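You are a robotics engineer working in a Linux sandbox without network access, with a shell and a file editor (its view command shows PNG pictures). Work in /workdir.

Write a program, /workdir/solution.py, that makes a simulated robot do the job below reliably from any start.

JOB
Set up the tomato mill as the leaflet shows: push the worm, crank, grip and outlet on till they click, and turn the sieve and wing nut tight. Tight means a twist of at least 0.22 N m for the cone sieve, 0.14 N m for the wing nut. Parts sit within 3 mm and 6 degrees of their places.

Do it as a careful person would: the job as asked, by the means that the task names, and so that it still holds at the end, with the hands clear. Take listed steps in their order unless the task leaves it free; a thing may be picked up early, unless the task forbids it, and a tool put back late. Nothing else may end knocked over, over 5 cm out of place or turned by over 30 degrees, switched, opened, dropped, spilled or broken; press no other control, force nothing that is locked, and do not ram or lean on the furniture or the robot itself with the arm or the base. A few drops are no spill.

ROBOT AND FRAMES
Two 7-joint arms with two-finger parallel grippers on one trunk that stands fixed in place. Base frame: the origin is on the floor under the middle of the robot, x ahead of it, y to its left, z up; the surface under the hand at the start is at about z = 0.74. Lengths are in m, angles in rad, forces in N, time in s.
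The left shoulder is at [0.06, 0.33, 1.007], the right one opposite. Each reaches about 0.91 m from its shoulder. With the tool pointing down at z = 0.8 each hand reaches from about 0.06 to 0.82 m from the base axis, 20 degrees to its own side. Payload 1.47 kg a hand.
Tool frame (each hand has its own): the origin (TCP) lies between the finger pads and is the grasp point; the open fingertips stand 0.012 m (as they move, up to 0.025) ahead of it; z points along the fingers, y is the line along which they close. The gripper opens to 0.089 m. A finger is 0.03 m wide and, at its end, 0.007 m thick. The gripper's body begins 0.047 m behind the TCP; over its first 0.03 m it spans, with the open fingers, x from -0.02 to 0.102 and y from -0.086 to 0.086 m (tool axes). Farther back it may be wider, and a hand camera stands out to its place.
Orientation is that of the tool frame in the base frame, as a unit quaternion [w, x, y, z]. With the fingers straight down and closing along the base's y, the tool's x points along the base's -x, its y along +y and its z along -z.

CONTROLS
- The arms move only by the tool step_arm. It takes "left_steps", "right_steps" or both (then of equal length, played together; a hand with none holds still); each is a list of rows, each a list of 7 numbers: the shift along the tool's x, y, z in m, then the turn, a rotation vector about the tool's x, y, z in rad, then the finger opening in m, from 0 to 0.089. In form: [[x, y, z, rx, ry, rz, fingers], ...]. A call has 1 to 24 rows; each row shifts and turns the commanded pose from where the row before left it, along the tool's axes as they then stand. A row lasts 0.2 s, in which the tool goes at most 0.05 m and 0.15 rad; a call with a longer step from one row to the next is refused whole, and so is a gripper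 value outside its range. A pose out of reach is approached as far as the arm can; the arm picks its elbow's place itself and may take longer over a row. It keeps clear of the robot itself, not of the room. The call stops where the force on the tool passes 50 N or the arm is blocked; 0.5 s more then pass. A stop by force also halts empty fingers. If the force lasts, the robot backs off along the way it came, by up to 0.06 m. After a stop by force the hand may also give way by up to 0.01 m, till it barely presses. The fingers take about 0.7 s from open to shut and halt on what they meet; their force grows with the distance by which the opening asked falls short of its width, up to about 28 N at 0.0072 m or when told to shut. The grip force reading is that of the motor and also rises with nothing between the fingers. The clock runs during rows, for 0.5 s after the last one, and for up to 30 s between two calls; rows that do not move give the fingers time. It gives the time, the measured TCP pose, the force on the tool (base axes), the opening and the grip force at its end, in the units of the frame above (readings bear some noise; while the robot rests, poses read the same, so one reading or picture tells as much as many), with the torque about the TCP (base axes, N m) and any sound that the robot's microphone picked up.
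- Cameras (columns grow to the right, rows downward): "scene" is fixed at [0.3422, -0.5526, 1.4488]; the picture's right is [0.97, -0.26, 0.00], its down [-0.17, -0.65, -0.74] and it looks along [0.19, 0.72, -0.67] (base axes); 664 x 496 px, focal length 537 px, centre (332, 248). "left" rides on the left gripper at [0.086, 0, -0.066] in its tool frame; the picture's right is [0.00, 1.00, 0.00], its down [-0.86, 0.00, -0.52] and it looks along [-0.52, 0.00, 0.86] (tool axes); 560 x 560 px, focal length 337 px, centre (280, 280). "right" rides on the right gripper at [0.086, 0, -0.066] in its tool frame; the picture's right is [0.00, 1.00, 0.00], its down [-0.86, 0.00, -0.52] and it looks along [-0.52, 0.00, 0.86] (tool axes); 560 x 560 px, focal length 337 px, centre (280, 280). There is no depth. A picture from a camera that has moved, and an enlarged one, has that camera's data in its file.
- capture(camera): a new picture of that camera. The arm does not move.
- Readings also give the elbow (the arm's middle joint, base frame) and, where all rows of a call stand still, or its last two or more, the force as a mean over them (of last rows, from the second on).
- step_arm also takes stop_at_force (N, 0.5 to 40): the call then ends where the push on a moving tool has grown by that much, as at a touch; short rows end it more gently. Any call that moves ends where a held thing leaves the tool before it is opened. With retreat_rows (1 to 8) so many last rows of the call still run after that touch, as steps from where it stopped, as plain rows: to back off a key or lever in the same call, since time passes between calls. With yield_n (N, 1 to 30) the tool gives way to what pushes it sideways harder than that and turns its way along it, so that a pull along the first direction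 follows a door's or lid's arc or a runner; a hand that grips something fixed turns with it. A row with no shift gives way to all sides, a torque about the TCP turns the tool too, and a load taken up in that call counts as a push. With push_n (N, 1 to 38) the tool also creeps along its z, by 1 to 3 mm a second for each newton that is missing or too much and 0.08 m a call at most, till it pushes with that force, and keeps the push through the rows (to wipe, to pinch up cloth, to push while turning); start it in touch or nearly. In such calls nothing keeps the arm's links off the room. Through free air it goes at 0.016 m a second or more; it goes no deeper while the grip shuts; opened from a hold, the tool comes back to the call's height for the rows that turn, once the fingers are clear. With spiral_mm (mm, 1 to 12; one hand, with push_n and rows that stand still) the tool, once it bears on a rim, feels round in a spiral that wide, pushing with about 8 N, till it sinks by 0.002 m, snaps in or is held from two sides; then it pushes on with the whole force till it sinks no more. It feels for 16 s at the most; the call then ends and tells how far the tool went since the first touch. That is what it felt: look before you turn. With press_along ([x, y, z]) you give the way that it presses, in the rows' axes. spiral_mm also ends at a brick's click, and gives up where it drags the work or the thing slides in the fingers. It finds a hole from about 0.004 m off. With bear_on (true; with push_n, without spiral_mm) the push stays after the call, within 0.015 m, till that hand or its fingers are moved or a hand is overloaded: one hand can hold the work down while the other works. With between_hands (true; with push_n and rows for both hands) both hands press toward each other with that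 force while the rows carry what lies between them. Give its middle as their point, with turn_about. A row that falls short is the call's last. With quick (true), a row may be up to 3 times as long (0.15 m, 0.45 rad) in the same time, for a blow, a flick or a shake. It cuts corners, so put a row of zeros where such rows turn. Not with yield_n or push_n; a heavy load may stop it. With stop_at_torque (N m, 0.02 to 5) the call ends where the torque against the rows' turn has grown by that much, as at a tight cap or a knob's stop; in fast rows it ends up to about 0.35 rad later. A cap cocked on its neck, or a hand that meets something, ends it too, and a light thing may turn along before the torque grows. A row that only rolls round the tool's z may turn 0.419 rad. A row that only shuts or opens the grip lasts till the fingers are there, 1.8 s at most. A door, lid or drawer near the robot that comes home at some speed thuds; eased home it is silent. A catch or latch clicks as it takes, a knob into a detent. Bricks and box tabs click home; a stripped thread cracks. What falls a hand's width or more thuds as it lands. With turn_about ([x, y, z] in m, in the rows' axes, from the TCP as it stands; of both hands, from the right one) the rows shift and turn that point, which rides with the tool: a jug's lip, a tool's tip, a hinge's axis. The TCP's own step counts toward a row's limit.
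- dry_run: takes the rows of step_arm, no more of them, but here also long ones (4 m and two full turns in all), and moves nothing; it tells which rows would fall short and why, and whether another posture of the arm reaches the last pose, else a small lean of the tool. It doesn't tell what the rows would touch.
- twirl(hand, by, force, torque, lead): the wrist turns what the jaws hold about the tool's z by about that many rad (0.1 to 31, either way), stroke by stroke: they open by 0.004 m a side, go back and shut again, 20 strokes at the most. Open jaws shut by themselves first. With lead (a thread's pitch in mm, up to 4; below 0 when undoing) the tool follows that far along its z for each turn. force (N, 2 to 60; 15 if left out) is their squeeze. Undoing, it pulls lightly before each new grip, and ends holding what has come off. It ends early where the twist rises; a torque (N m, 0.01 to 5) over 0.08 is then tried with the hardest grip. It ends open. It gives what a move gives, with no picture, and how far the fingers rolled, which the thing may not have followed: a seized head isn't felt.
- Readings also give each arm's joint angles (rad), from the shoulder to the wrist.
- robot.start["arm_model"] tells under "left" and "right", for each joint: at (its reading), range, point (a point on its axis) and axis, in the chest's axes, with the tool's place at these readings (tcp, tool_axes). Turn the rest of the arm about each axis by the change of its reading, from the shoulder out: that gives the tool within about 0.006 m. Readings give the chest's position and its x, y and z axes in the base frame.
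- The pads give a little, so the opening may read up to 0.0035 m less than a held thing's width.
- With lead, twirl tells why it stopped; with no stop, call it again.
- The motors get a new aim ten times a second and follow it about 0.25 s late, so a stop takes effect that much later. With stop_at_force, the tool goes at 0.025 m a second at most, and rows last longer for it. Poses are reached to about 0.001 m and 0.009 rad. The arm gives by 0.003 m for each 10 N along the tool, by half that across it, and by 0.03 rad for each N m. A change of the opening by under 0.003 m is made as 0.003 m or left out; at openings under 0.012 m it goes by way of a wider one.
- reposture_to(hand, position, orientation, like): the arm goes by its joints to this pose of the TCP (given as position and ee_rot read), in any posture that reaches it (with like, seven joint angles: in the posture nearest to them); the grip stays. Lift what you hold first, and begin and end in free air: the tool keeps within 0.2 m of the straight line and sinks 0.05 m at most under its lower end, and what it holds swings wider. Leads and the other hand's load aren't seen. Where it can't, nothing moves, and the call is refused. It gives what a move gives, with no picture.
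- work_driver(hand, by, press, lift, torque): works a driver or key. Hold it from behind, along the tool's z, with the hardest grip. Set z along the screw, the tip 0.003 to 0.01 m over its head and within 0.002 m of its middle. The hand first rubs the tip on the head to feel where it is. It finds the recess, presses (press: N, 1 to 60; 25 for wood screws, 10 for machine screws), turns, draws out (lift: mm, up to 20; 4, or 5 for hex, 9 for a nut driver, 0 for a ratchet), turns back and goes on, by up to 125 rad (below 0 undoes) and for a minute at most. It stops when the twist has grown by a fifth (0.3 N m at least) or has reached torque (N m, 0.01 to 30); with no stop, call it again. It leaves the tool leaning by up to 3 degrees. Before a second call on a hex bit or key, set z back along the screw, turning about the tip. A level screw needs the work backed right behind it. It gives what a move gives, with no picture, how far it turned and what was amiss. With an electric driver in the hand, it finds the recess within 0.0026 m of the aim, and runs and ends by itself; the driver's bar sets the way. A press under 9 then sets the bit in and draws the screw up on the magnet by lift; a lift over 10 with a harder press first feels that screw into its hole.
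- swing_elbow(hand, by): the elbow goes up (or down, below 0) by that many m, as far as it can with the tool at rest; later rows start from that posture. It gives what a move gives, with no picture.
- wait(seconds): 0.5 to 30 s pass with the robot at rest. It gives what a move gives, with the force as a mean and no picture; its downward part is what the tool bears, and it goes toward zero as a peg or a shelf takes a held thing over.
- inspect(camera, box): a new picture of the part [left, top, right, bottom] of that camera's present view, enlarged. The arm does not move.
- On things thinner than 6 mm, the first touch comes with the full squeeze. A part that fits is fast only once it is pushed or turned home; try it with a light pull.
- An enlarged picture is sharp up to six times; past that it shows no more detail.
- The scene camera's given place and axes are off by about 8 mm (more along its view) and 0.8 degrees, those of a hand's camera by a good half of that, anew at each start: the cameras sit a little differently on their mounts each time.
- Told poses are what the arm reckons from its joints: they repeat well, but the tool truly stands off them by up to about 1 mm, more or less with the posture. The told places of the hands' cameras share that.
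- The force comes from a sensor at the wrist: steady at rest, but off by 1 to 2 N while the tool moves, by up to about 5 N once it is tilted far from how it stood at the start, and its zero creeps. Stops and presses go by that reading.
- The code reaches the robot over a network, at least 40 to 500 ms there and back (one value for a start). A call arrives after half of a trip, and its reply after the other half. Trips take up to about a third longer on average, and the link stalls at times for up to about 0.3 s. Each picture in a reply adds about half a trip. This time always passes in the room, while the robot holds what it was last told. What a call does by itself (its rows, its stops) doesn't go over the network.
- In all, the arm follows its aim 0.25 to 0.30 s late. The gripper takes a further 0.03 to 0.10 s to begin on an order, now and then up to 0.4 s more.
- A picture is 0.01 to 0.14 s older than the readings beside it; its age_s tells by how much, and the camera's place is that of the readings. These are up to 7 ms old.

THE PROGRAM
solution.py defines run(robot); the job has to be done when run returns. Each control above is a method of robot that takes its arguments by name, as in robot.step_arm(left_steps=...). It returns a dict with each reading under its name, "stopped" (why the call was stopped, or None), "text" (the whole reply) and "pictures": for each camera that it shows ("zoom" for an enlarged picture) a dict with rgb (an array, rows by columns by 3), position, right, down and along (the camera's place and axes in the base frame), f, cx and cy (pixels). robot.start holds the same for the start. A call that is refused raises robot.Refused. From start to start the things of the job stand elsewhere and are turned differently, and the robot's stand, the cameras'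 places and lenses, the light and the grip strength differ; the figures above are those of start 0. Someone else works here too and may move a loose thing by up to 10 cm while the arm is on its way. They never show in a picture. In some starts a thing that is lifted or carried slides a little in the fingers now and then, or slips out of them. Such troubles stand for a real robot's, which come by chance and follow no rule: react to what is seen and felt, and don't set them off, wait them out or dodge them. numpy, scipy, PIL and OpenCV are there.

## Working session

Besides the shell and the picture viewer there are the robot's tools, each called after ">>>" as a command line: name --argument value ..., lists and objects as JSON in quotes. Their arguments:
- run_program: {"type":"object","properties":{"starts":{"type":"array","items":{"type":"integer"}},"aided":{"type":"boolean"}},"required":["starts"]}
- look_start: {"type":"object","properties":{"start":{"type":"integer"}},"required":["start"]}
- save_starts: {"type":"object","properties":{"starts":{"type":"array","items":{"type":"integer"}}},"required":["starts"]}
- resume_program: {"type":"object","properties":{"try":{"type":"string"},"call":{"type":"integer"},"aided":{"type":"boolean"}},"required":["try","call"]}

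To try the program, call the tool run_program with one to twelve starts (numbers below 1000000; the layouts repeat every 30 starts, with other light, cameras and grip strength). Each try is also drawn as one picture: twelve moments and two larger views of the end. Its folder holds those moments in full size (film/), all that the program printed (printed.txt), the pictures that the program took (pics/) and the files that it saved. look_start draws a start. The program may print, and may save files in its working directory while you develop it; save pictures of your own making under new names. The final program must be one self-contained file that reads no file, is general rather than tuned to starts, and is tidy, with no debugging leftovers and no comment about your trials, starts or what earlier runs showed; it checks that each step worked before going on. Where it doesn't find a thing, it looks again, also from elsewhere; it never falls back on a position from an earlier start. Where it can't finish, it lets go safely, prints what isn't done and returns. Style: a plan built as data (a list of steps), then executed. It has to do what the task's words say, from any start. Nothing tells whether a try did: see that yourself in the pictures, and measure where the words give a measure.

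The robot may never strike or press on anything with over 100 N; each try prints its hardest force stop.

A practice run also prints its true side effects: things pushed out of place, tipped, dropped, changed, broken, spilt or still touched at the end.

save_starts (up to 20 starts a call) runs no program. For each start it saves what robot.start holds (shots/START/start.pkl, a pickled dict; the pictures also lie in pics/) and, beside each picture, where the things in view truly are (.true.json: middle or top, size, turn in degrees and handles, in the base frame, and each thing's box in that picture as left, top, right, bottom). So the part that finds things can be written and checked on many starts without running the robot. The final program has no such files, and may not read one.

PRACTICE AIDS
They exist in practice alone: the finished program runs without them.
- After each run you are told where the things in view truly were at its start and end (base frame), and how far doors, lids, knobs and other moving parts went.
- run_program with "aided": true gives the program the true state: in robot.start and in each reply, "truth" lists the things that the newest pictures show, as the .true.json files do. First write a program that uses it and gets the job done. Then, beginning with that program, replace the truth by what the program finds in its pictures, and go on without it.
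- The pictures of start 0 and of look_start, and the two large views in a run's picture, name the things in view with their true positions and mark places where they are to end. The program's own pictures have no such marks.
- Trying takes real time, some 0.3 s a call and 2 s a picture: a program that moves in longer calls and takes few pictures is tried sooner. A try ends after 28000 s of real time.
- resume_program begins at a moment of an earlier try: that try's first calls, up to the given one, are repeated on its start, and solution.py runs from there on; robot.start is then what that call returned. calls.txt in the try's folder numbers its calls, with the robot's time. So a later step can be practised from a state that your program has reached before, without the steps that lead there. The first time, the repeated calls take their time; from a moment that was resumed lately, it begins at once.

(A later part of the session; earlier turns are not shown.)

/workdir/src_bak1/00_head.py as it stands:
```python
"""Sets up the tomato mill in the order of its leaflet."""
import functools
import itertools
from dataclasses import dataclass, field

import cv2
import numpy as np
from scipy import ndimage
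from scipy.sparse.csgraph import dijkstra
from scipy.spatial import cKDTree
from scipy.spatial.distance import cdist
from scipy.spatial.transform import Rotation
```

```bash
cd /workdir && cat src/00_head.py src/10_frames.py src/20_shapes.py src/25_parts.py
```

```text
"""Sets up the tomato mill in the order of its leaflet."""
import functools
import itertools
import re
from dataclasses import dataclass

import cv2
import numpy as np
from scipy import ndimage
from scipy.sparse.csgraph import dijkstra
from scipy.spatial import cKDTree
from scipy.spatial.distance import cdist
from scipy.spatial.transform import Rotation

# ---------------------------------------------------------------- frames

X, Y, Z = np.eye(3)
MM = 0.001
TABLE = 0.74
HANDS = ("left", "right")


def unit(v):
    v = np.asarray(v, float)
    return v / np.maximum(np.linalg.norm(v, axis=-1, keepdims=True), 1e-12)


def pose(position=(0, 0, 0), rotation=np.eye(3)):
    T = np.eye(4)
    T[:3, :3], T[:3, 3] = rotation, position
    return T


def shift(x=0.0, y=0.0, z=0.0):
    return pose((x, y, z))


def turn(vector):
    return pose(rotation=cv2.Rodrigues(np.array(vector, float))[0])


def aimed(position, z, x):
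    """The pose whose z axis is z and whose x axis lies nearest to x."""
    z = unit(z)
    y = unit(np.cross(z, x))
    return pose(position, np.column_stack([np.cross(y, z), y, z]))


def inverse(T):
    return pose(-T[:3, :3].T @ T[:3, 3], T[:3, :3].T)


def apply(T, points):
    return np.asarray(points, float) @ T[:3, :3].T + T[:3, 3]


def twist(six):
    """The pose made of a shift (first three numbers) and a rotation vector."""
    return pose(six[:3]) @ turn(six[3:])


def untwist(T):
    return np.r_[T[:3, 3], Rotation.from_matrix(T[:3, :3]).as_rotvec()]


def apart(A, B):
    """Distance and angle between two poses."""
    step = untwist(inverse(A) @ B)
    return np.linalg.norm(step[:3]), np.linalg.norm(step[3:])


def between(A, B, step, angle):
    """Poses on the straight way from A (left out) to B."""
    distance, turned = apart(A, B)
    count = int(max(1, np.ceil(distance / step), np.ceil(turned / angle)))
    whole = untwist(inverse(A) @ B)
    return [A @ twist(whole * k / count) for k in range(1, count + 1)]


def angle_of(a, b):
    return np.arccos(np.clip(unit(a) @ unit(b), -1, 1))


# ---------------------------------------------------------------- shapes

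def lathe(profile, place=np.eye(4), sides=40):
    """Rings of a turned solid from (radius, height) pairs in mm, counter-clockwise round its section."""
    radius, height = np.array(profile, float).T[:, :, None] * MM
    angle = np.arange(sides) * 2 * np.pi / sides
    return apply(place, np.stack([radius * np.cos(angle), radius * np.sin(angle), height + 0 * angle], -1))


def prism(outline, low, high, place=np.eye(4)):
    """Rings of a counter-clockwise outline in mm, drawn out between two heights."""
    outline = np.array(outline, float)
    middle = outline * 0 + outline.mean(0)
    levels = ((middle, low), (outline, low), (outline, high), (middle, high))
    return apply(place, MM * np.array([np.c_[ring, np.full(len(ring), z)] for ring, z in levels]))


def rounded(half_x, half_y, radius, steps=5):
    corners = []
    for quarter, (sx, sy) in enumerate(((1, 1), (-1, 1), (-1, -1), (1, -1))):
        for angle in (quarter + np.linspace(0, 1, steps)) * np.pi / 2:
            corners.append((sx * (half_x - radius) + radius * np.cos(angle),
                            sy * (half_y - radius) + radius * np.sin(angle)))
    return np.array(corners)


class Shape:
    """A mesh made of stacks of rings; smooth ones have no creases. It tells which edges a camera sees."""

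    def __init__(self, *solids, smooth=()):
        edges, triangles, solids = [], [], (*smooth, *solids)
        for rings in solids:
            a, d = rings[:-1], rings[1:]
            b, c = np.roll(a, -1, 1), np.roll(d, -1, 1)
            normal = unit(np.cross(c - a, d - b) / MM ** 2)
            edges.append(np.stack([a, b, normal, np.roll(normal, 1, 0)], 2).reshape(-1, 4, 3))
            edges.append(np.stack([a, d, normal, np.roll(normal, 1, 1)], 2).reshape(-1, 4, 3))
            triangles += [np.stack(corners, 2).reshape(-1, 3, 3) for corners in ((a, b, c), (a, c, d))]
        creased = np.concatenate([np.full(len(run), k >= 2 * len(smooth)) for k, run in enumerate(edges)])
        edges, triangles = np.concatenate(edges), np.concatenate(triangles)
        real = np.linalg.norm(edges[:, 1] - edges[:, 0], axis=1) > 1e-7
        self.start, self.end, self.side_a, self.side_b = edges[real].transpose(1, 0, 2)
        self.sharp = creased[real] & ((self.side_a * self.side_b).sum(1) < 0.8)
        normals = np.cross(triangles[:, 1] - triangles[:, 0], triangles[:, 2] - triangles[:, 0])
        area = np.linalg.norm(normals, axis=1) / 2
        real = area > 1e-12
        self.triangles, self.normals, self.areas = triangles[real], unit(normals[real]), area[real]
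        self.corners = np.concatenate([rings.reshape(-1, 3) for rings in solids])
        self.middle = (self.corners.min(0) + self.corners.max(0)) / 2
        self.radius = np.linalg.norm(self.corners - self.middle, axis=1).max()
        self.skin, self.dots = self.surface(int(self.areas.sum() / (2.5 * MM) ** 2)), self.surface(16)

    def front(self, T):
        """The triangles that face a camera, in the camera's frame; T is the shape's pose in it."""
        facing = ((inverse(T)[:3, 3] - self.triangles[:, 0]) * self.normals).sum(1) > 0
        return apply(T, self.triangles[facing])

    def outline(self, eye, count):
        """Points on the edges as seen from eye, hidden or not: edge, place on it, normal, is it a contour."""
        ray = unit((self.start + self.end) / 2 - eye)
        front_a, front_b = (self.side_a * ray).sum(1) < 0, (self.side_b * ray).sum(1) < 0
        contour = front_a != front_b
        across = np.cross(self.end - self.start, ray)
        length = np.linalg.norm(across, axis=1) * (contour | self.sharp & front_a)
        reached = np.cumsum(length)
        marks = (np.arange(count) + 0.5) * reached[-1] / count
        edge = np.searchsorted(reached, marks)
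        outward = self.side_a[edge] + self.side_b[edge]
        outward -= ray[edge] * (outward * ray[edge]).sum(1, keepdims=True)
        across = across[edge] * np.where((across[edge] * outward).sum(1, keepdims=True) < 0, -1, 1)
        normal = unit(np.where(self.sharp[edge, None], across, outward))
        return edge, 1 - (reached[edge] - marks) / length[edge], normal, contour[edge]

    def on_edges(self, edge, part):
        return self.start[edge] + part[:, None] * (self.end - self.start)[edge]

    def surface(self, count):
        """Points spread evenly over the surface."""
        reached = np.cumsum(self.areas)
        face = np.searchsorted(reached, (np.arange(count) + 0.5) * reached[-1] / count)
        weights = np.random.default_rng(0).dirichlet((1, 1, 1), count)
        return (self.triangles[face] * weights[:, :, None]).sum(1)

    def nearest(self):
        """A grid round the shape that holds the nearest surface point: its corner, its step, the grid."""
        step = max(0.0025, self.radius / 50)
        corner = self.corners.min(0) - 0.04
        grid = np.full((*((self.corners.max(0) + 0.04 - corner) / step).astype(int), 3), np.nan, np.float32)
        grid[tuple(((self.skin - corner) / step).astype(int).T)] = self.skin
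        cells = ndimage.distance_transform_edt(np.isnan(grid[..., 0]), return_distances=False, return_indices=True)
        return corner, step, grid[tuple(cells)]

    def distance(self, points):
        corner, step, grid = self.nearest
        cells = np.clip(((points - corner) / step).astype(int), 0, np.array(grid.shape[:3]) - 1)
        return np.linalg.norm(points - grid[tuple(cells.T)], axis=1) - 0.0005


def hidden(points, triangles, slack=1.2 * MM):
    """Which points lie behind one of the triangles; all in a camera's frame."""
    triangles = triangles[triangles[:, :, 2].min(1) > 0.01]
    spot = (points[:, :2] / points[:, 2:]).astype(np.float32)
    flat = (triangles[:, :, :2] / triangles[:, :, 2:]).astype(np.float32)
    low, high = flat.min(1), flat.max(1)
    point, face = np.nonzero((spot[:, :1] > low[:, 0]) & (spot[:, :1] < high[:, 0])
                             & (spot[:, 1:] > low[:, 1]) & (spot[:, 1:] < high[:, 1]))
    arms = flat[face] - spot[point, None]
    first, second = np.roll(arms, -1, 1), np.roll(arms, -2, 1)
    share = first[..., 0] * second[..., 1] - first[..., 1] * second[..., 0]
    inside = (share > 0).all(1) | (share < 0).all(1)
    point, face, share = point[inside], face[inside], share[inside]
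    depth = share.sum(1) / (share / triangles[face, :, 2]).sum(1)
    covered = np.zeros(len(points), bool)
    covered[point[depth < points[point, 2] - slack]] = True
    return covered


# ---------------------------------------------------------------- the mill and its parts
# The mill's frame lies where the axes of barrel and throat cross: y along the barrel to its mouth, z up.
# A part's frame has z along its axis; each part goes to its seat against its own z. Sizes are in mm.

AXIS_HEIGHT = 0.130
MILL = Shape(
    lathe([(6.4, -46), (14, -46), (14, -38), (26, -38), (26, -33), (28, -33), (28, -26), (26, -26), (26, 37.2),
           (28, 37.2), (28, 43), (26, 43), (26, 56), (21.2, 56), (21.2, -32), (6.4, -32), (6.4, -46)],
          aimed((0, 0, 0), Y, Z)),
    lathe([(17.6, 18), (22.5, 10), (22.5, 55), (19, 55), (17.6, 53), (17.6, 18)]),
    lathe([(0, -122.6), (26, -122.6), (14, -110), (12, -42), (16, -26), (0, -26)], shift(y=0.006)),
    prism(rounded(42.6, 39, 1.5, 3), -130, -122.6, shift(y=0.006)))
LEAFLET = Shape(prism([(0, -210), (2, -210), (2, 210), (0, 210)], 0, 297, shift(z=0.006) @ turn(Y * np.pi / 6)))
WORM_REST = Shape(prism(rounded(50, 24, 1, 2), 0, 4),
                  *[prism([(8, 4), (24, 4), (24, 16), (20, 21.5)], low, low + 14, aimed((0, 0, 0), side * X, side * Y))
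                    for side in (1, -1) for low in (-41, 27)])


def worm_shape():
    z = np.linspace(62, 233, 70)[:, None]
    round_it = np.arange(18) * 2 * np.pi / 18
    angle = round_it + 2 * np.pi * (z - 62) / 20.07
    crest, core = np.interp(z, (147.5, 233), (20.7, 11.4)), np.interp(z, (147.5, 233), (12.4, 6.85))
    radius = core + (crest - core) * (0.5 + 0.5 * np.cos(round_it)) ** 1.82 * np.minimum(1, 0.3 + (z - 62) / 3.5)
    rings = np.stack([radius * np.cos(angle), radius * np.sin(angle), z + 0 * angle], -1) * MM
    return Shape(lathe([(0, 0), (3.1, 0), (3.9, 0.8), (3.9, 16), (5.2, 16), (6, 16.8), (6, 62), (0, 62)], sides=24),
                 smooth=[np.concatenate([rings[:1] * Z, rings, rings[-1:] * Z])])


def crank_shape():
    return Shape(lathe([(6.3, 0), (12.5, 0), (12.5, 20), (6.3, 20), (6.3, 0)]),
                 prism([(10, -7), (80, -7), (80, 7), (10, 7)], 8.2, 15.8),
                 lathe([(0, 4.5), (12.5, 4.5), (12.5, 19.5), (4, 19.5), (4, 49.2), (3.2, 50), (0, 50)], shift(0.09)))


def nut_shape():
    wing = [(9.8, 3.6), (21, 10.9), (21, 22.9), (19, 24.7), (14.3, 24.7), (12.2, 22.9), (9.15, 13.8)]
    return Shape(lathe([(4.3, 0), (10, 0), (10, 13.8), (4.3, 13.8), (4.3, 0)]),
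                 *[prism(wing, -2, 2, aimed((0, 0, 0), -side * Y, side * X)) for side in (1, -1)])


def dish_shape():
    levels = ((2, 0, 0), (2, 0, 1), (1, 1, 1), (0, 36, 1), (3.6, 36, 1), (4.6, 4, 1), (4.6, 4, 0))
    return Shape(MM * np.array([np.c_[rounded(42.4 - inset, 57.3 - inset, 14.7 - inset) * width, np.full(20, z)]
                                for inset, z, width in levels]))


def turned_shape(*profile):
    return Shape(lathe(profile + profile[:1] * (profile[0][0] > 0)))


def dome(radius, top):
    """The rounded end of a wooden part."""
    return (radius, top - 6), (radius - 0.8, top - 3), (radius - 3, top - 0.8), (radius - 6, top), (0, top)


def seat(y, z, along, across=-Z):
    return aimed((0, y * MM, z * MM), along, across)


@dataclass(eq=False)
class Part:
    name: str
    shape: Shape
    colour: tuple       # red against green and green against blue, beside the counter's
    seat: np.ndarray    # its pose on the mill
    travel: float       # how far it slides to its seat
    sides: int          # how often it looks the same in a turn about its axis; 0 if it is round
    ups: tuple          # the directions that can point up where it rests, the usual one first
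    proud: float = 0.0  # how far it stands off its seat until it is made fast
    turns: float = 0.0  # the length of its thread
    twist: float = 0.0  # the torque at which it counts as tight


STEEL, WHITE, RED, WOOD = (-0.01, -0.01), (0.015, 0.04), (0.77, 0.08), (0.14, 0.21)
BRASS, GREEN = (0.105, 0.3), (-0.115, 0.12)
WORM = Part("worm", worm_shape(), WHITE, seat(-91.3, 0, Y), 0.1473, 0, (-X,), proud=0.0012)
BUSH = Part("bush", turned_shape((7.4, 0), (14, 0), (14, 10), (7.4, 10), (6.4, 9), (6.4, 1)),
            BRASS, seat(-46, 0, -Y), 0.0453, 0, (Z, X))
CRANK = Part("crank", crank_shape(), STEEL, seat(-56.3, 0, -Y), 0.035, 1, (Y, -Y, Z - 0.05 * X), proud=0.0012)
NUT = Part("wing nut", nut_shape(), STEEL, seat(-76.6, 0, -Y), 0.0147, 2, (Z, Y), proud=0.0038, turns=3, twist=0.14)
GRIP = Part("grip", turned_shape((0, 30), (4.3, 30), (4.3, 0), (10, 0), (12.5, 31), *dome(12.5, 57)),
            WOOD, seat(-76.4, -90, -Y), 0.030, 0, (Z, X + 0.08 * Z, -Z), proud=0.0012)
SIEVE = Part("sieve", turned_shape((26.4, 0), (29.7, 0), (29.7, 12), (24, 12), (24, 16), (14.8, 98), (14.5, 109),
                                   (11.8, 109), (21.2, 16), (21.2, 9), (26.4, 9)),
             STEEL, seat(47.6, 0, Y), 0.093, 0, (Z, X - 0.157 * Z), proud=0.003, turns=0.5, twist=0.22)
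OUTLET = Part("outlet", turned_shape((15.3, 0), (18.5, 0), (18.5, 21.5), (21, 38), (17.5, 38), (15.3, 21.5)),
              RED, seat(146.5, 0, Y), 0.010, 0, (Z, X + 0.066 * Z, -Z), proud=0.0012)
HOPPER = Part("hopper", turned_shape((14.4, 0), (17.2, 0), (17.2, 14), (20.5, 14), (61.3, 55.5), (61.3, 76),
                                     (58.3, 76), (58.3, 58), (22, 22), (14.4, 22)),
              RED, seat(0, 37.4, Z, X), 0.0176, 0, (Z, X + 0.795 * Z, -Z))
PUSHER = Part("pusher", turned_shape((0, 0), (13.2, 0), (13.2, 27.5), (19, 27.5), (19, 35.5), (11, 35.5), (9, 68.5),
                                     (14, 91), *dome(14, 113)),
              WOOD, seat(0, 31.5, Z, X), 0.082, 0, (Z, X - 0.07 * Z))
DISH = Part("dish", dish_shape(), WHITE, seat(102.7, -130, Z, Y), 0.0, 2, (Z,))
CUP = Part("cup", turned_shape((0, 0), (24.5, 0), (28, 45.5), (25, 45.5), (21.5, 3), (0, 3)),
           GREEN, seat(187.7, -130, Z, X), 0.0, 0, (Z, X + 0.077 * Z, -Z))
PARTS = (HOPPER, OUTLET, CUP, PUSHER, GRIP, BUSH, SIEVE, DISH, WORM, CRANK, NUT)


def resting(part, up, height=None):
    """The part's pose where it rests with its middle over the origin; its z axis leans toward x."""
    T = inverse(aimed((0, 0, 0), up, X if abs(unit(up)[2]) > 0.9 else Z))
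    middle = apply(T, part.shape.middle)
    lift = -apply(T, part.shape.corners)[:, 2].min() if height is None else height - middle[2]
    return shift(-middle[0], -middle[1], TABLE + lift) @ T


def rests_of(part, usual):
    """The poses in which to look for a part: as it is laid out, or any way that it can come to lie."""
    lying = [resting(part, up) for up in part.ups[:1 if usual else None]]
    if part is WORM:
        lying = [resting(part, -X, 0.026 if usual else 0.022)]
    rests = []
    for T in lying:
        upright = abs(T[2, 2]) > 0.99
        sides = part.sides if upright else 1
        count = int(2 * np.pi * np.clip(part.shape.radius, 0.03, 0.06) / (0.007 * sides)) if sides else 1
        rests += [turn(Z * 2 * np.pi * k / (count * max(sides, 1))) @ T for k in range(count)]
    return rests
```

```bash
cd /workdir && cat src/27_hand.py src/30_fit.py src/32_find.py src/40_chain.py
```

```text
# ---------------------------------------------------------------- the gripper and its camera

CAMERA = aimed((0.0864, 0, -0.0667), (-0.517, 0, 0.856), Y)
OPEN = 0.089


def fingertip(gap):
    """How far the fingertips stand ahead of the TCP; they swing on 55 mm links."""
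    return np.sqrt(0.055 ** 2 - (gap / 2 - 0.009) ** 2) - 0.03004


@functools.lru_cache(maxsize=None)
def fingers(gap):
    """Pads, plates and ribs of both fingers in the tool's frame."""
    solids = []
    for side in (1, -1):
        tip = aimed((0, side * gap / 2, fingertip(gap)), side * Y, -side * X)
        solids += [prism(rounded(14.75, 19, 3) - (0, 20.75), 0.2, 2.2, tip),
                   prism(rounded(16, 20, 4) - (0, 20.55), 2.2, 7.1, tip),
                   prism(rounded(8.2, 22, 5.8) - (0, 31), 7.1, 14, tip)]
    return Shape(*solids)


@functools.lru_cache(maxsize=None)
def knuckles(gap):
    """The rest of the gripper that its camera sees, drawn generously."""
    y, z = gap / 2 / MM, fingertip(gap) / MM
    return Shape(prism(rounded(24, 86, 8), -100, -45),
                 *[prism(rounded(17, 14, 3) + (0, side * (y + 11)), -50, z - 38) for side in (1, -1)],
                 *[prism(rounded(12, 24, 3) + (0, side * (y + 20)), -50, z - 46) for side in (1, -1)])


# ---------------------------------------------------------------- fitting shapes to pictures

def tones(rgb, blur):
    """Brightness, red against green and green against blue, as logarithms."""
    light = np.log(cv2.GaussianBlur(np.float32(rgb[..., :3]), (0, 0), blur) + 25)
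    return light @ np.float32([[0.3, 1, 0], [0.5, -1, 1], [0.2, 0, -1]])


class Eye:
    """A hand's camera: its true seat on the hand, its arm's standing error, and its colour cast."""

    def __init__(self, picture):
        self.mount, self.offset = CAMERA, np.zeros(3)
        self.grey = np.median(tones(picture["rgb"], 2)[::8, ::8, 1:], (0, 1))
        self.f, self.centre, self.size = picture["f"], (picture["cx"], picture["cy"]), min(picture["rgb"].shape[:2])


class View:
    """A hand camera's picture, with the opening that its hand had."""

    def __init__(self, picture, eye, gap):
        self.rgb, self.eye, self.gap = picture["rgb"], eye, gap
        self.told = aimed(picture["position"], picture["along"], picture["right"]) @ inverse(CAMERA)
        self.f, self.centre = picture["f"], np.array([picture["cx"], picture["cy"]]) - 0.5
        self.size = np.array(self.rgb.shape[1::-1])
        self.slopes = {}

    @property
    def tool(self):
        return pose(self.eye.offset) @ self.told

    @property
    def camera(self):
        return self.tool @ self.eye.mount

    def cover(self, things=()):
        """The triangles, in the camera's frame, of the gripper and of things given as (shape, pose)."""
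        gripper = [(fingers(self.gap), self.tool), (knuckles(self.gap), self.tool)]
        return np.concatenate([shape.front(inverse(self.camera) @ T) for shape, T in gripper + list(things)])

    def project(self, points):
        return points[..., :2] / np.maximum(points[..., 2:], 0.005) * self.f + self.centre

    def shows(self, pixels, border=4):
        return ((pixels > border) & (pixels < self.size - 1 - border)).all(-1)

    def slope(self, blur):
        """Each pixel's edge as a vector across it, in units of a just noticeable edge."""
        if blur not in self.slopes:
            soft = tones(self.rgb, blur)
            across, down = (cv2.Scharr(soft, -1, *order, scale=blur / 32) for order in ((1, 0), (0, 1)))
            lead = np.argmax(across ** 2 + down ** 2, -1)[..., None]
            slope = np.concatenate([np.take_along_axis(part, lead, -1) for part in (across, down)], -1)
            level = np.exp(soft[..., :1])
            slope *= level / cv2.GaussianBlur(level, (0, 0), 4 * blur)[..., None]
            self.slopes[blur] = slope / max(0.009, 2.5 * np.percentile(np.hypot(*slope[::4, ::4].T), 35))
        return self.slopes[blur]

    def edges_across(self, pixels, normals, reach):
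        """Edges on the lines through the pixels along their normals: offsets and how clear each is."""
        step = max(0.7, reach / 14)
        offsets = np.arange(-int(reach / step) - 2, int(reach / step) + 3) * step
        slope, sideways = self.slope(2 ** int(np.clip(np.log2(step) + 0.5, 0, 3))), normals[:, ::-1] * [-1, 1]
        mean = 0
        for aside in (-2, 0, 2):
            spots = (pixels + aside * max(step, 1) * sideways)[:, None] + offsets[:, None] * normals[:, None]
            mean = mean + cv2.remap(slope, spots.astype(np.float32), None, cv2.INTER_CUBIC) / 3
        strength = np.abs((mean * normals[:, None]).sum(-1))
        square_on = (strength ** 2 / ((mean ** 2).sum(-1) + 1e-9))[:, 1:-1]
        before, here, after = strength[:, :-2], strength[:, 1:-1], strength[:, 2:]
        peak = (here > before) & (here >= after)
        found = offsets[1:-1] + peak * 0.5 * step * (after - before) / np.maximum(2 * here - before - after, 1e-9)
        clear = peak * square_on ** 4 * here ** 2 / (here ** 2 + 1)
        return found, clear, np.sqrt(here / (here.max(1, keepdims=True) + 1e-9))


@dataclass
class Sight:
    """One shape in one picture. place gives its pose in the camera's frame for the numbers being fitted."""
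    view: View
    shape: Shape
    place: object
    cover: np.ndarray
    count: int = 500

    def trace(self, x):
        """The edge points that the picture shows: points on the shape, pixels, normals, contour flags."""
        T = self.place(x)
        edge, part, normals, contour = self.shape.outline(inverse(T)[:3, 3], self.count)
        points = self.shape.on_edges(edge, part)
        seen = apply(T, points)
        pixels = self.view.project(seen)
        keep = np.flatnonzero(self.view.shows(pixels) & (seen[:, 2] > 0.02))
        keep = keep[~hidden(seen[keep], np.concatenate([self.shape.front(T), self.cover]))]
        self.marks = edge[keep], part[keep]
        return points[keep], pixels[keep], unit((normals[keep] @ T[:3, :3].T)[:, :2]), contour[keep]

    def scale(self, x):
        """Pixels to the metre at the shape."""
        return self.view.f / max(apply(self.place(x), self.shape.middle)[2], 0.05)

    def support(self, x, tolerance=0.5 * MM):
        """For each edge point that should show, how well the picture bears it out (0 to 1)."""
        _, pixels, normals, _ = self.trace(x)
        if not len(pixels):
            return np.zeros(0)
        width = max(1.0, tolerance * self.scale(x))
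        found, clear, _ = self.view.edges_across(pixels, normals, 2 * width)
        return (clear * np.exp(-0.5 * (found / width) ** 2)).max(1)


def fit(sights, spread, reaches, x=None):
    """Moves the numbers x, each expected within its spread, till the shapes' edges lie on those pictured.

    Gives the numbers and the share of the edges that the pictures bear out.
    """
    spread = np.asarray(spread, float)
    x = np.zeros(len(spread)) if x is None else np.array(x, float)
    for reach in reaches:
        terms = []
        for sight in sights:
            points, pixels, normals, contour = sight.trace(x)
            if len(points) < 5:
                continue
            scale = sight.scale(x)
            moved = [sight.view.project(apply(sight.place(x + nudge), points)) for nudge in np.eye(len(x)) * 1e-6]
            J = ((np.array(moved) - pixels) * normals).sum(-1).T / 1e-6 * spread
            width = max(reach * MM * scale, 2.0)
            found, clear, rank = sight.view.edges_across(pixels, normals, width)
            trust = np.where(contour, 1.0, 0.5) / (1 + (0.4 * MM * scale) ** 2)
            terms.append((J, found, clear * rank, width, trust))
        step = np.zeros(len(x))
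        for narrowing in np.geomspace(0.7, 0.25, 10):
            matrix, pull = np.eye(len(x)), -x / spread
            for J, found, clear, width, trust in terms:
                near = clear * np.exp(-0.5 * ((found - (J @ step)[:, None]) / (narrowing * width)) ** 2)
                total = near.sum(1)
                weight = trust / (total + 0.3)
                matrix += J.T @ (J * (weight * total)[:, None])
                pull += J.T @ (weight * (near * found).sum(1))
            step = np.linalg.solve(matrix, pull)
        x += step * spread
    support = np.concatenate([sight.support(x) for sight in sights])
    return x, support.sum() / (len(support) + 10)


# ---------------------------------------------------------------- finding shapes

def nudged(T, x, about=(0, 0, 0)):
    """T shifted and turned along the base's axes by six numbers, about a point of its own."""
    pivot = apply(T, about)
    return pose(pivot + x[:3]) @ turn(x[3:6]) @ pose(-pivot) @ T


def likeness(view, colour):
    """How near each pixel's hue is to a colour (0 to 1); a paler or deeper shade counts for less."""
    colour = np.float32(colour)
    off = tones(view.rgb, 1.2)[..., 1:] - view.eye.grey - colour
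    shade = (off @ colour / (colour @ colour + 0.001))[..., None] * colour
    return np.exp(-0.5 * ((off - 0.4 * shade) ** 2).sum(-1) / (0.035 + 0.12 * np.linalg.norm(colour)) ** 2)


class Chart:
    """A picture made ready for a search: how well each pixel suits an edge of each direction."""
    WAYS = 12

    def __init__(self, view, things):
        self.view = view
        free = np.ones(view.rgb.shape[:2], np.uint8)
        cover = view.cover(things)
        for triangle in view.project(cover[cover[:, :, 2].min(1) > 0.006]):
            cv2.fillConvexPoly(free, np.round(triangle).astype(np.int32), 0)
        self.free = cv2.erode(free, np.ones((7, 7)), borderValue=0).astype(np.float32)
        slope = view.slope(1)
        size = (slope ** 2).sum(-1)
        self.edges = []
        for angle in np.arange(self.WAYS) * np.pi / self.WAYS:
            square_on = (slope @ np.float32([np.cos(angle), np.sin(angle)])) ** 2 / (size + 1e-9)
            near = cv2.GaussianBlur(cv2.dilate(square_on ** 6 * size / (size + 3), np.ones((3, 3))), (0, 0), 0.8)
            self.edges.append((near - 0.6 * cv2.GaussianBlur(near, (0, 0), 7)) * self.free)
        self.edges = np.array(self.edges)

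    def pixels(self, points, shifts):
        """Flat pixel numbers of base-frame points for each shift over the counter: shifts by points."""
        to_camera = inverse(self.view.camera)
        seen, moved = apply(to_camera, points).astype(np.float32), (shifts @ to_camera[:3, :2].T).astype(np.float32)
        scale = self.view.f / np.maximum(seen[:, 2] + moved[:, 2:], 0.01)
        column, row = (np.clip((seen[:, k] + moved[:, k:k + 1]) * scale + float(self.view.centre[k] + 0.5),
                               0, int(self.view.size[k]) - 1).astype(np.int32) for k in (0, 1))
        return row * int(self.view.size[0]) + column

    def votes(self, shape, T, shifts, hues):
        """For the shape at T, moved by each shift: how well the picture shows it, and how much could show."""
        local = inverse(self.view.camera) @ T
        edge, part, normals, _ = shape.outline(inverse(local)[:3, 3], 70)
        points, front = shape.on_edges(edge, part), shape.front(local)
        keep = ~hidden(apply(local, points), front)
        points, normals = points[keep], normals[keep] @ local[:3, :3].T
        way = np.round(np.arctan2(normals[:, 1], normals[:, 0]) * self.WAYS / np.pi).astype(int) % self.WAYS
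        pixels = self.pixels(apply(T, points), shifts)
        votes = self.edges.ravel()[pixels + way * self.free.size].mean(1)
        if hues is not None:
            votes *= 0.15 + hues.ravel()[self.pixels(apply(T, shape.dots), shifts)].mean(1)
        return votes, self.free.ravel()[pixels].mean(1)


def sweep(charts, shape, rests, area, colour=None, count=4, step=0.003):
    """Tries the shape in each of its rests all over an area of the counter; gives the likeliest poses."""
    grid = np.stack(np.meshgrid(*[np.arange(low, high, step) for low, high in zip(*area)], indexing="ij"), -1)
    spots = grid.reshape(-1, 2)
    hues = [None if colour is None else likeness(chart.view, colour) for chart in charts]
    middle, busy = apply(rests[0], shape.middle)[None], []
    for chart, hue in zip(charts, hues):
        marks = chart.edges.max(0) * (1 if hue is None else cv2.dilate(hue, np.ones((5, 5))))
        width = 2 * int(min(shape.radius, 0.04) * chart.view.f / (chart.view.camera[2, 3] - TABLE)) + 1
        busy.append(cv2.blur(marks, (width, width)).ravel()[chart.pixels(middle, spots)[:, 0]] > 0.04)
    worth = np.flatnonzero(np.any(busy, 0))
    _, patches = np.unique(np.floor(spots[worth] / 0.15), axis=0, return_inverse=True)
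    best, which = np.zeros(len(spots)), np.zeros(len(spots), int)
    for patch in np.unique(patches):
        cells = worth[patches == patch]
        centre = spots[cells].mean(0)
        useful = [k for k in range(len(charts)) if busy[k][cells].any()]
        for number, rest in enumerate(rests):
            votes, seen = np.sum([charts[k].votes(shape, shift(*centre) @ rest, spots[cells] - centre, hues[k])
                                  for k in useful], 0)
            score = votes / (seen + 0.6)
            which[cells[score > best[cells]]] = number
            best[cells] = np.maximum(best[cells], score)
    around = ndimage.maximum_filter(best.reshape(grid.shape[:2]), int(max(0.02, min(shape.radius, 0.06)) / step)).ravel()
    peaks = np.flatnonzero((best == around) & (best > 0.5 * best.max()))
    return [shift(*spots[k]) @ rests[which[k]] for k in peaks[np.argsort(-best[peaks])][:count]]


def settle(views, shape, T, spread, reaches, things=(), count=400, play=0.4 * MM):
    """The pose near T at which the shape fits the pictures, and the share of its edges that they bear out.

    Each picture's place may be off by play.
    """
    def place(view, k):
        to_camera = inverse(view.camera)
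        return lambda x: to_camera @ pose(x[6 + 3 * k:9 + 3 * k]) @ nudged(T, x, shape.middle)

    sights = [Sight(view, shape, place(view, k), view.cover(things), count) for k, view in enumerate(views)]
    x, support = fit(sights, np.r_[spread, np.full(3 * len(views), play)], reaches)
    return nudged(T, x, shape.middle), support


def calibrate(eyes, views, mill, reaches):
    """Sets both eyes right by pictures of the mill and of their own fingers; gives the mill's pose."""
    def own_numbers(eye, x):
        return x[6 + 9 * eyes.index(eye):][:9]

    def fingers_in(view):
        return lambda x: inverse(view.eye.mount @ twist(own_numbers(view.eye, x)[:6]))

    def mill_in(view, k):
        to_tool, to_camera = inverse(view.tool), fingers_in(view)
        return lambda x: (to_camera(x) @ to_tool @ pose(x[24 + 3 * k:][:3] - own_numbers(view.eye, x)[6:])
                          @ nudged(mill, x))

    sights = [Sight(view, MILL, mill_in(view, k), view.cover()) for k, view in enumerate(views)]
    own = [Sight(view, fingers(view.gap), fingers_in(view), knuckles(view.gap).front(inverse(view.eye.mount)))
           for view in views]
    spread = MM * np.r_[10, 10, 0.01, 0.01, 0.01, 10, np.tile((4, 4, 8, 10, 10, 10, 0.6, 0.6, 0.6), 2),
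                        np.full(3 * len(views), 0.3)]
    x, _ = fit(own, spread, [reach / 2 for reach in reaches if reach > 2])
    x, _ = fit(sights + own, spread, reaches, x)
    for eye in eyes:
        eye.mount, eye.offset = eye.mount @ twist(own_numbers(eye, x)[:6]), eye.offset + own_numbers(eye, x)[6:]
    return nudged(mill, x)


def examine(views, part, guess, things, reaches):
    """Fits a resting part near a guess; gives a score from its edges and colour, and its pose."""
    fits = [settle(views, part.shape, start, freedom(part, start), reaches, things, 300)
            for start in screwed_on(part, guess)]
    T, support = max(fits, key=lambda entry: entry[1])
    hues = []
    for view in views:
        dots = apply(inverse(view.camera) @ T, part.shape.dots)
        pixels = view.project(dots)
        column, row = pixels[view.shows(pixels) & ~hidden(dots, view.cover(things))].astype(int).T
        hues += list(likeness(view, part.colour)[row, column])
    return support * min(1, 0.3 + 1.4 * sum(hues) / (len(hues) + 1)), T


def candidates(views, part, things, area, usual):
    """Poses at which the pictures seem to show the part, with their scores, the best first."""
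    guesses = sweep([Chart(view, things) for view in views], part.shape, rests_of(part, usual), area, part.colour)
    return sorted((examine(views, part, guess, things, (5, 3, 2)) for guess in guesses), key=lambda entry: -entry[0])


def screwed_on(part, T):
    """Poses that look much like T: the worm's flights fit again when it is screwed along."""
    if part is not WORM:
        return [T]
    return [T @ shift(z=0.02 * turns) @ turn(Z * 2 * np.pi * turns) for turns in np.linspace(-1, 1, 9)]


def freedom(part, T):
    """How far a resting part may be from where it seems to be, in each of six ways."""
    if abs(T[2, 2]) > 0.999:
        return 0.005, 0.005, 0.0003, 1e-4, 1e-4, 0.2 if part.sides else 1e-4
    lean = 0.03 if part in (WORM, CRANK) else 0.1
    return 0.005, 0.005, 0.002 if part is WORM else 0.0007, lean, lean, 0.2


# ---------------------------------------------------------------- kinematics

class Chain:
    """One arm's kinematics, worked out for many postures at a time."""

    def __init__(self, model, chest):
        self.zero = np.array(model["at"])
        self.low, self.high = np.array(model["range"]).T
        self.points = apply(chest, model["point"])
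        self.axes = unit(model["axis"]) @ chest[:3, :3].T
        self.tool = chest @ aimed(model["tcp"], model["tool_axes"][2], model["tool_axes"][0])
        self.cross = np.array([np.cross(np.eye(3), axis) for axis in self.axes])

    def links(self, q):
        """How each link has moved from the model's posture: postures by 7 by 4 by 4."""
        angle = (np.atleast_2d(q) - self.zero)[:, :, None, None]
        R = np.eye(3) + np.sin(angle) * self.cross + (1 - np.cos(angle)) * (self.cross @ self.cross)
        T = np.zeros(R.shape[:2] + (4, 4))
        T[..., :3, :3], T[..., 3, 3] = R, 1
        T[..., :3, 3] = self.points - (R @ self.points[:, :, None])[..., 0]
        for joint in range(1, 7):
            T[:, joint] = T[:, joint - 1] @ T[:, joint]
        return T

    def tcp(self, q):
        return self.links(q)[:, 6] @ self.tool

    def jacobian(self, q):
        T = self.links(q)
        tool = T[:, 6] @ self.tool
        axes = (T[..., :3, :3] @ self.axes[:, :, None])[..., 0]
        points = (T[..., :3, :3] @ self.points[:, :, None])[..., 0] + T[..., :3, 3]
        columns = np.concatenate([np.cross(axes, tool[:, None, :3, 3] - points), 0.3 * axes], 2)
        return tool, columns.transpose(0, 2, 1)

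    def solve(self, goal, q, rounds):
        """Draws postures toward their goals with the least motion; tells which got there."""
        q = np.array(np.atleast_2d(q), float)
        for left in range(rounds, -1, -1):
            tool, J = self.jacobian(q)
            spin = np.cross(tool[:, :3, :3], goal[..., :3, :3], axis=-2).sum(-1) / 2
            error = np.concatenate([goal[..., :3, 3] - tool[:, :3, 3], 0.3 * spin], 1)
            size = np.linalg.norm(error, axis=1)
            if not left or (size < 1e-5).all():
                return q, (size < 5e-4) & ((tool * goal)[:, :3, :3].sum((1, 2)) > 2)
            damping = (1e-6 + 0.05 * size ** 2)[:, None, None] * np.eye(6)
            Jt = J.transpose(0, 2, 1)
            step = (Jt @ np.linalg.solve(J @ Jt + damping, error[..., None]))[..., 0]
            q += step / np.maximum(1, np.abs(step).max(1, keepdims=True) / 0.6)

    def slack(self, q):
        """How far the postures are from the nearest end of a joint's range."""
        return np.minimum(q - self.low, self.high - q).min(-1)
```

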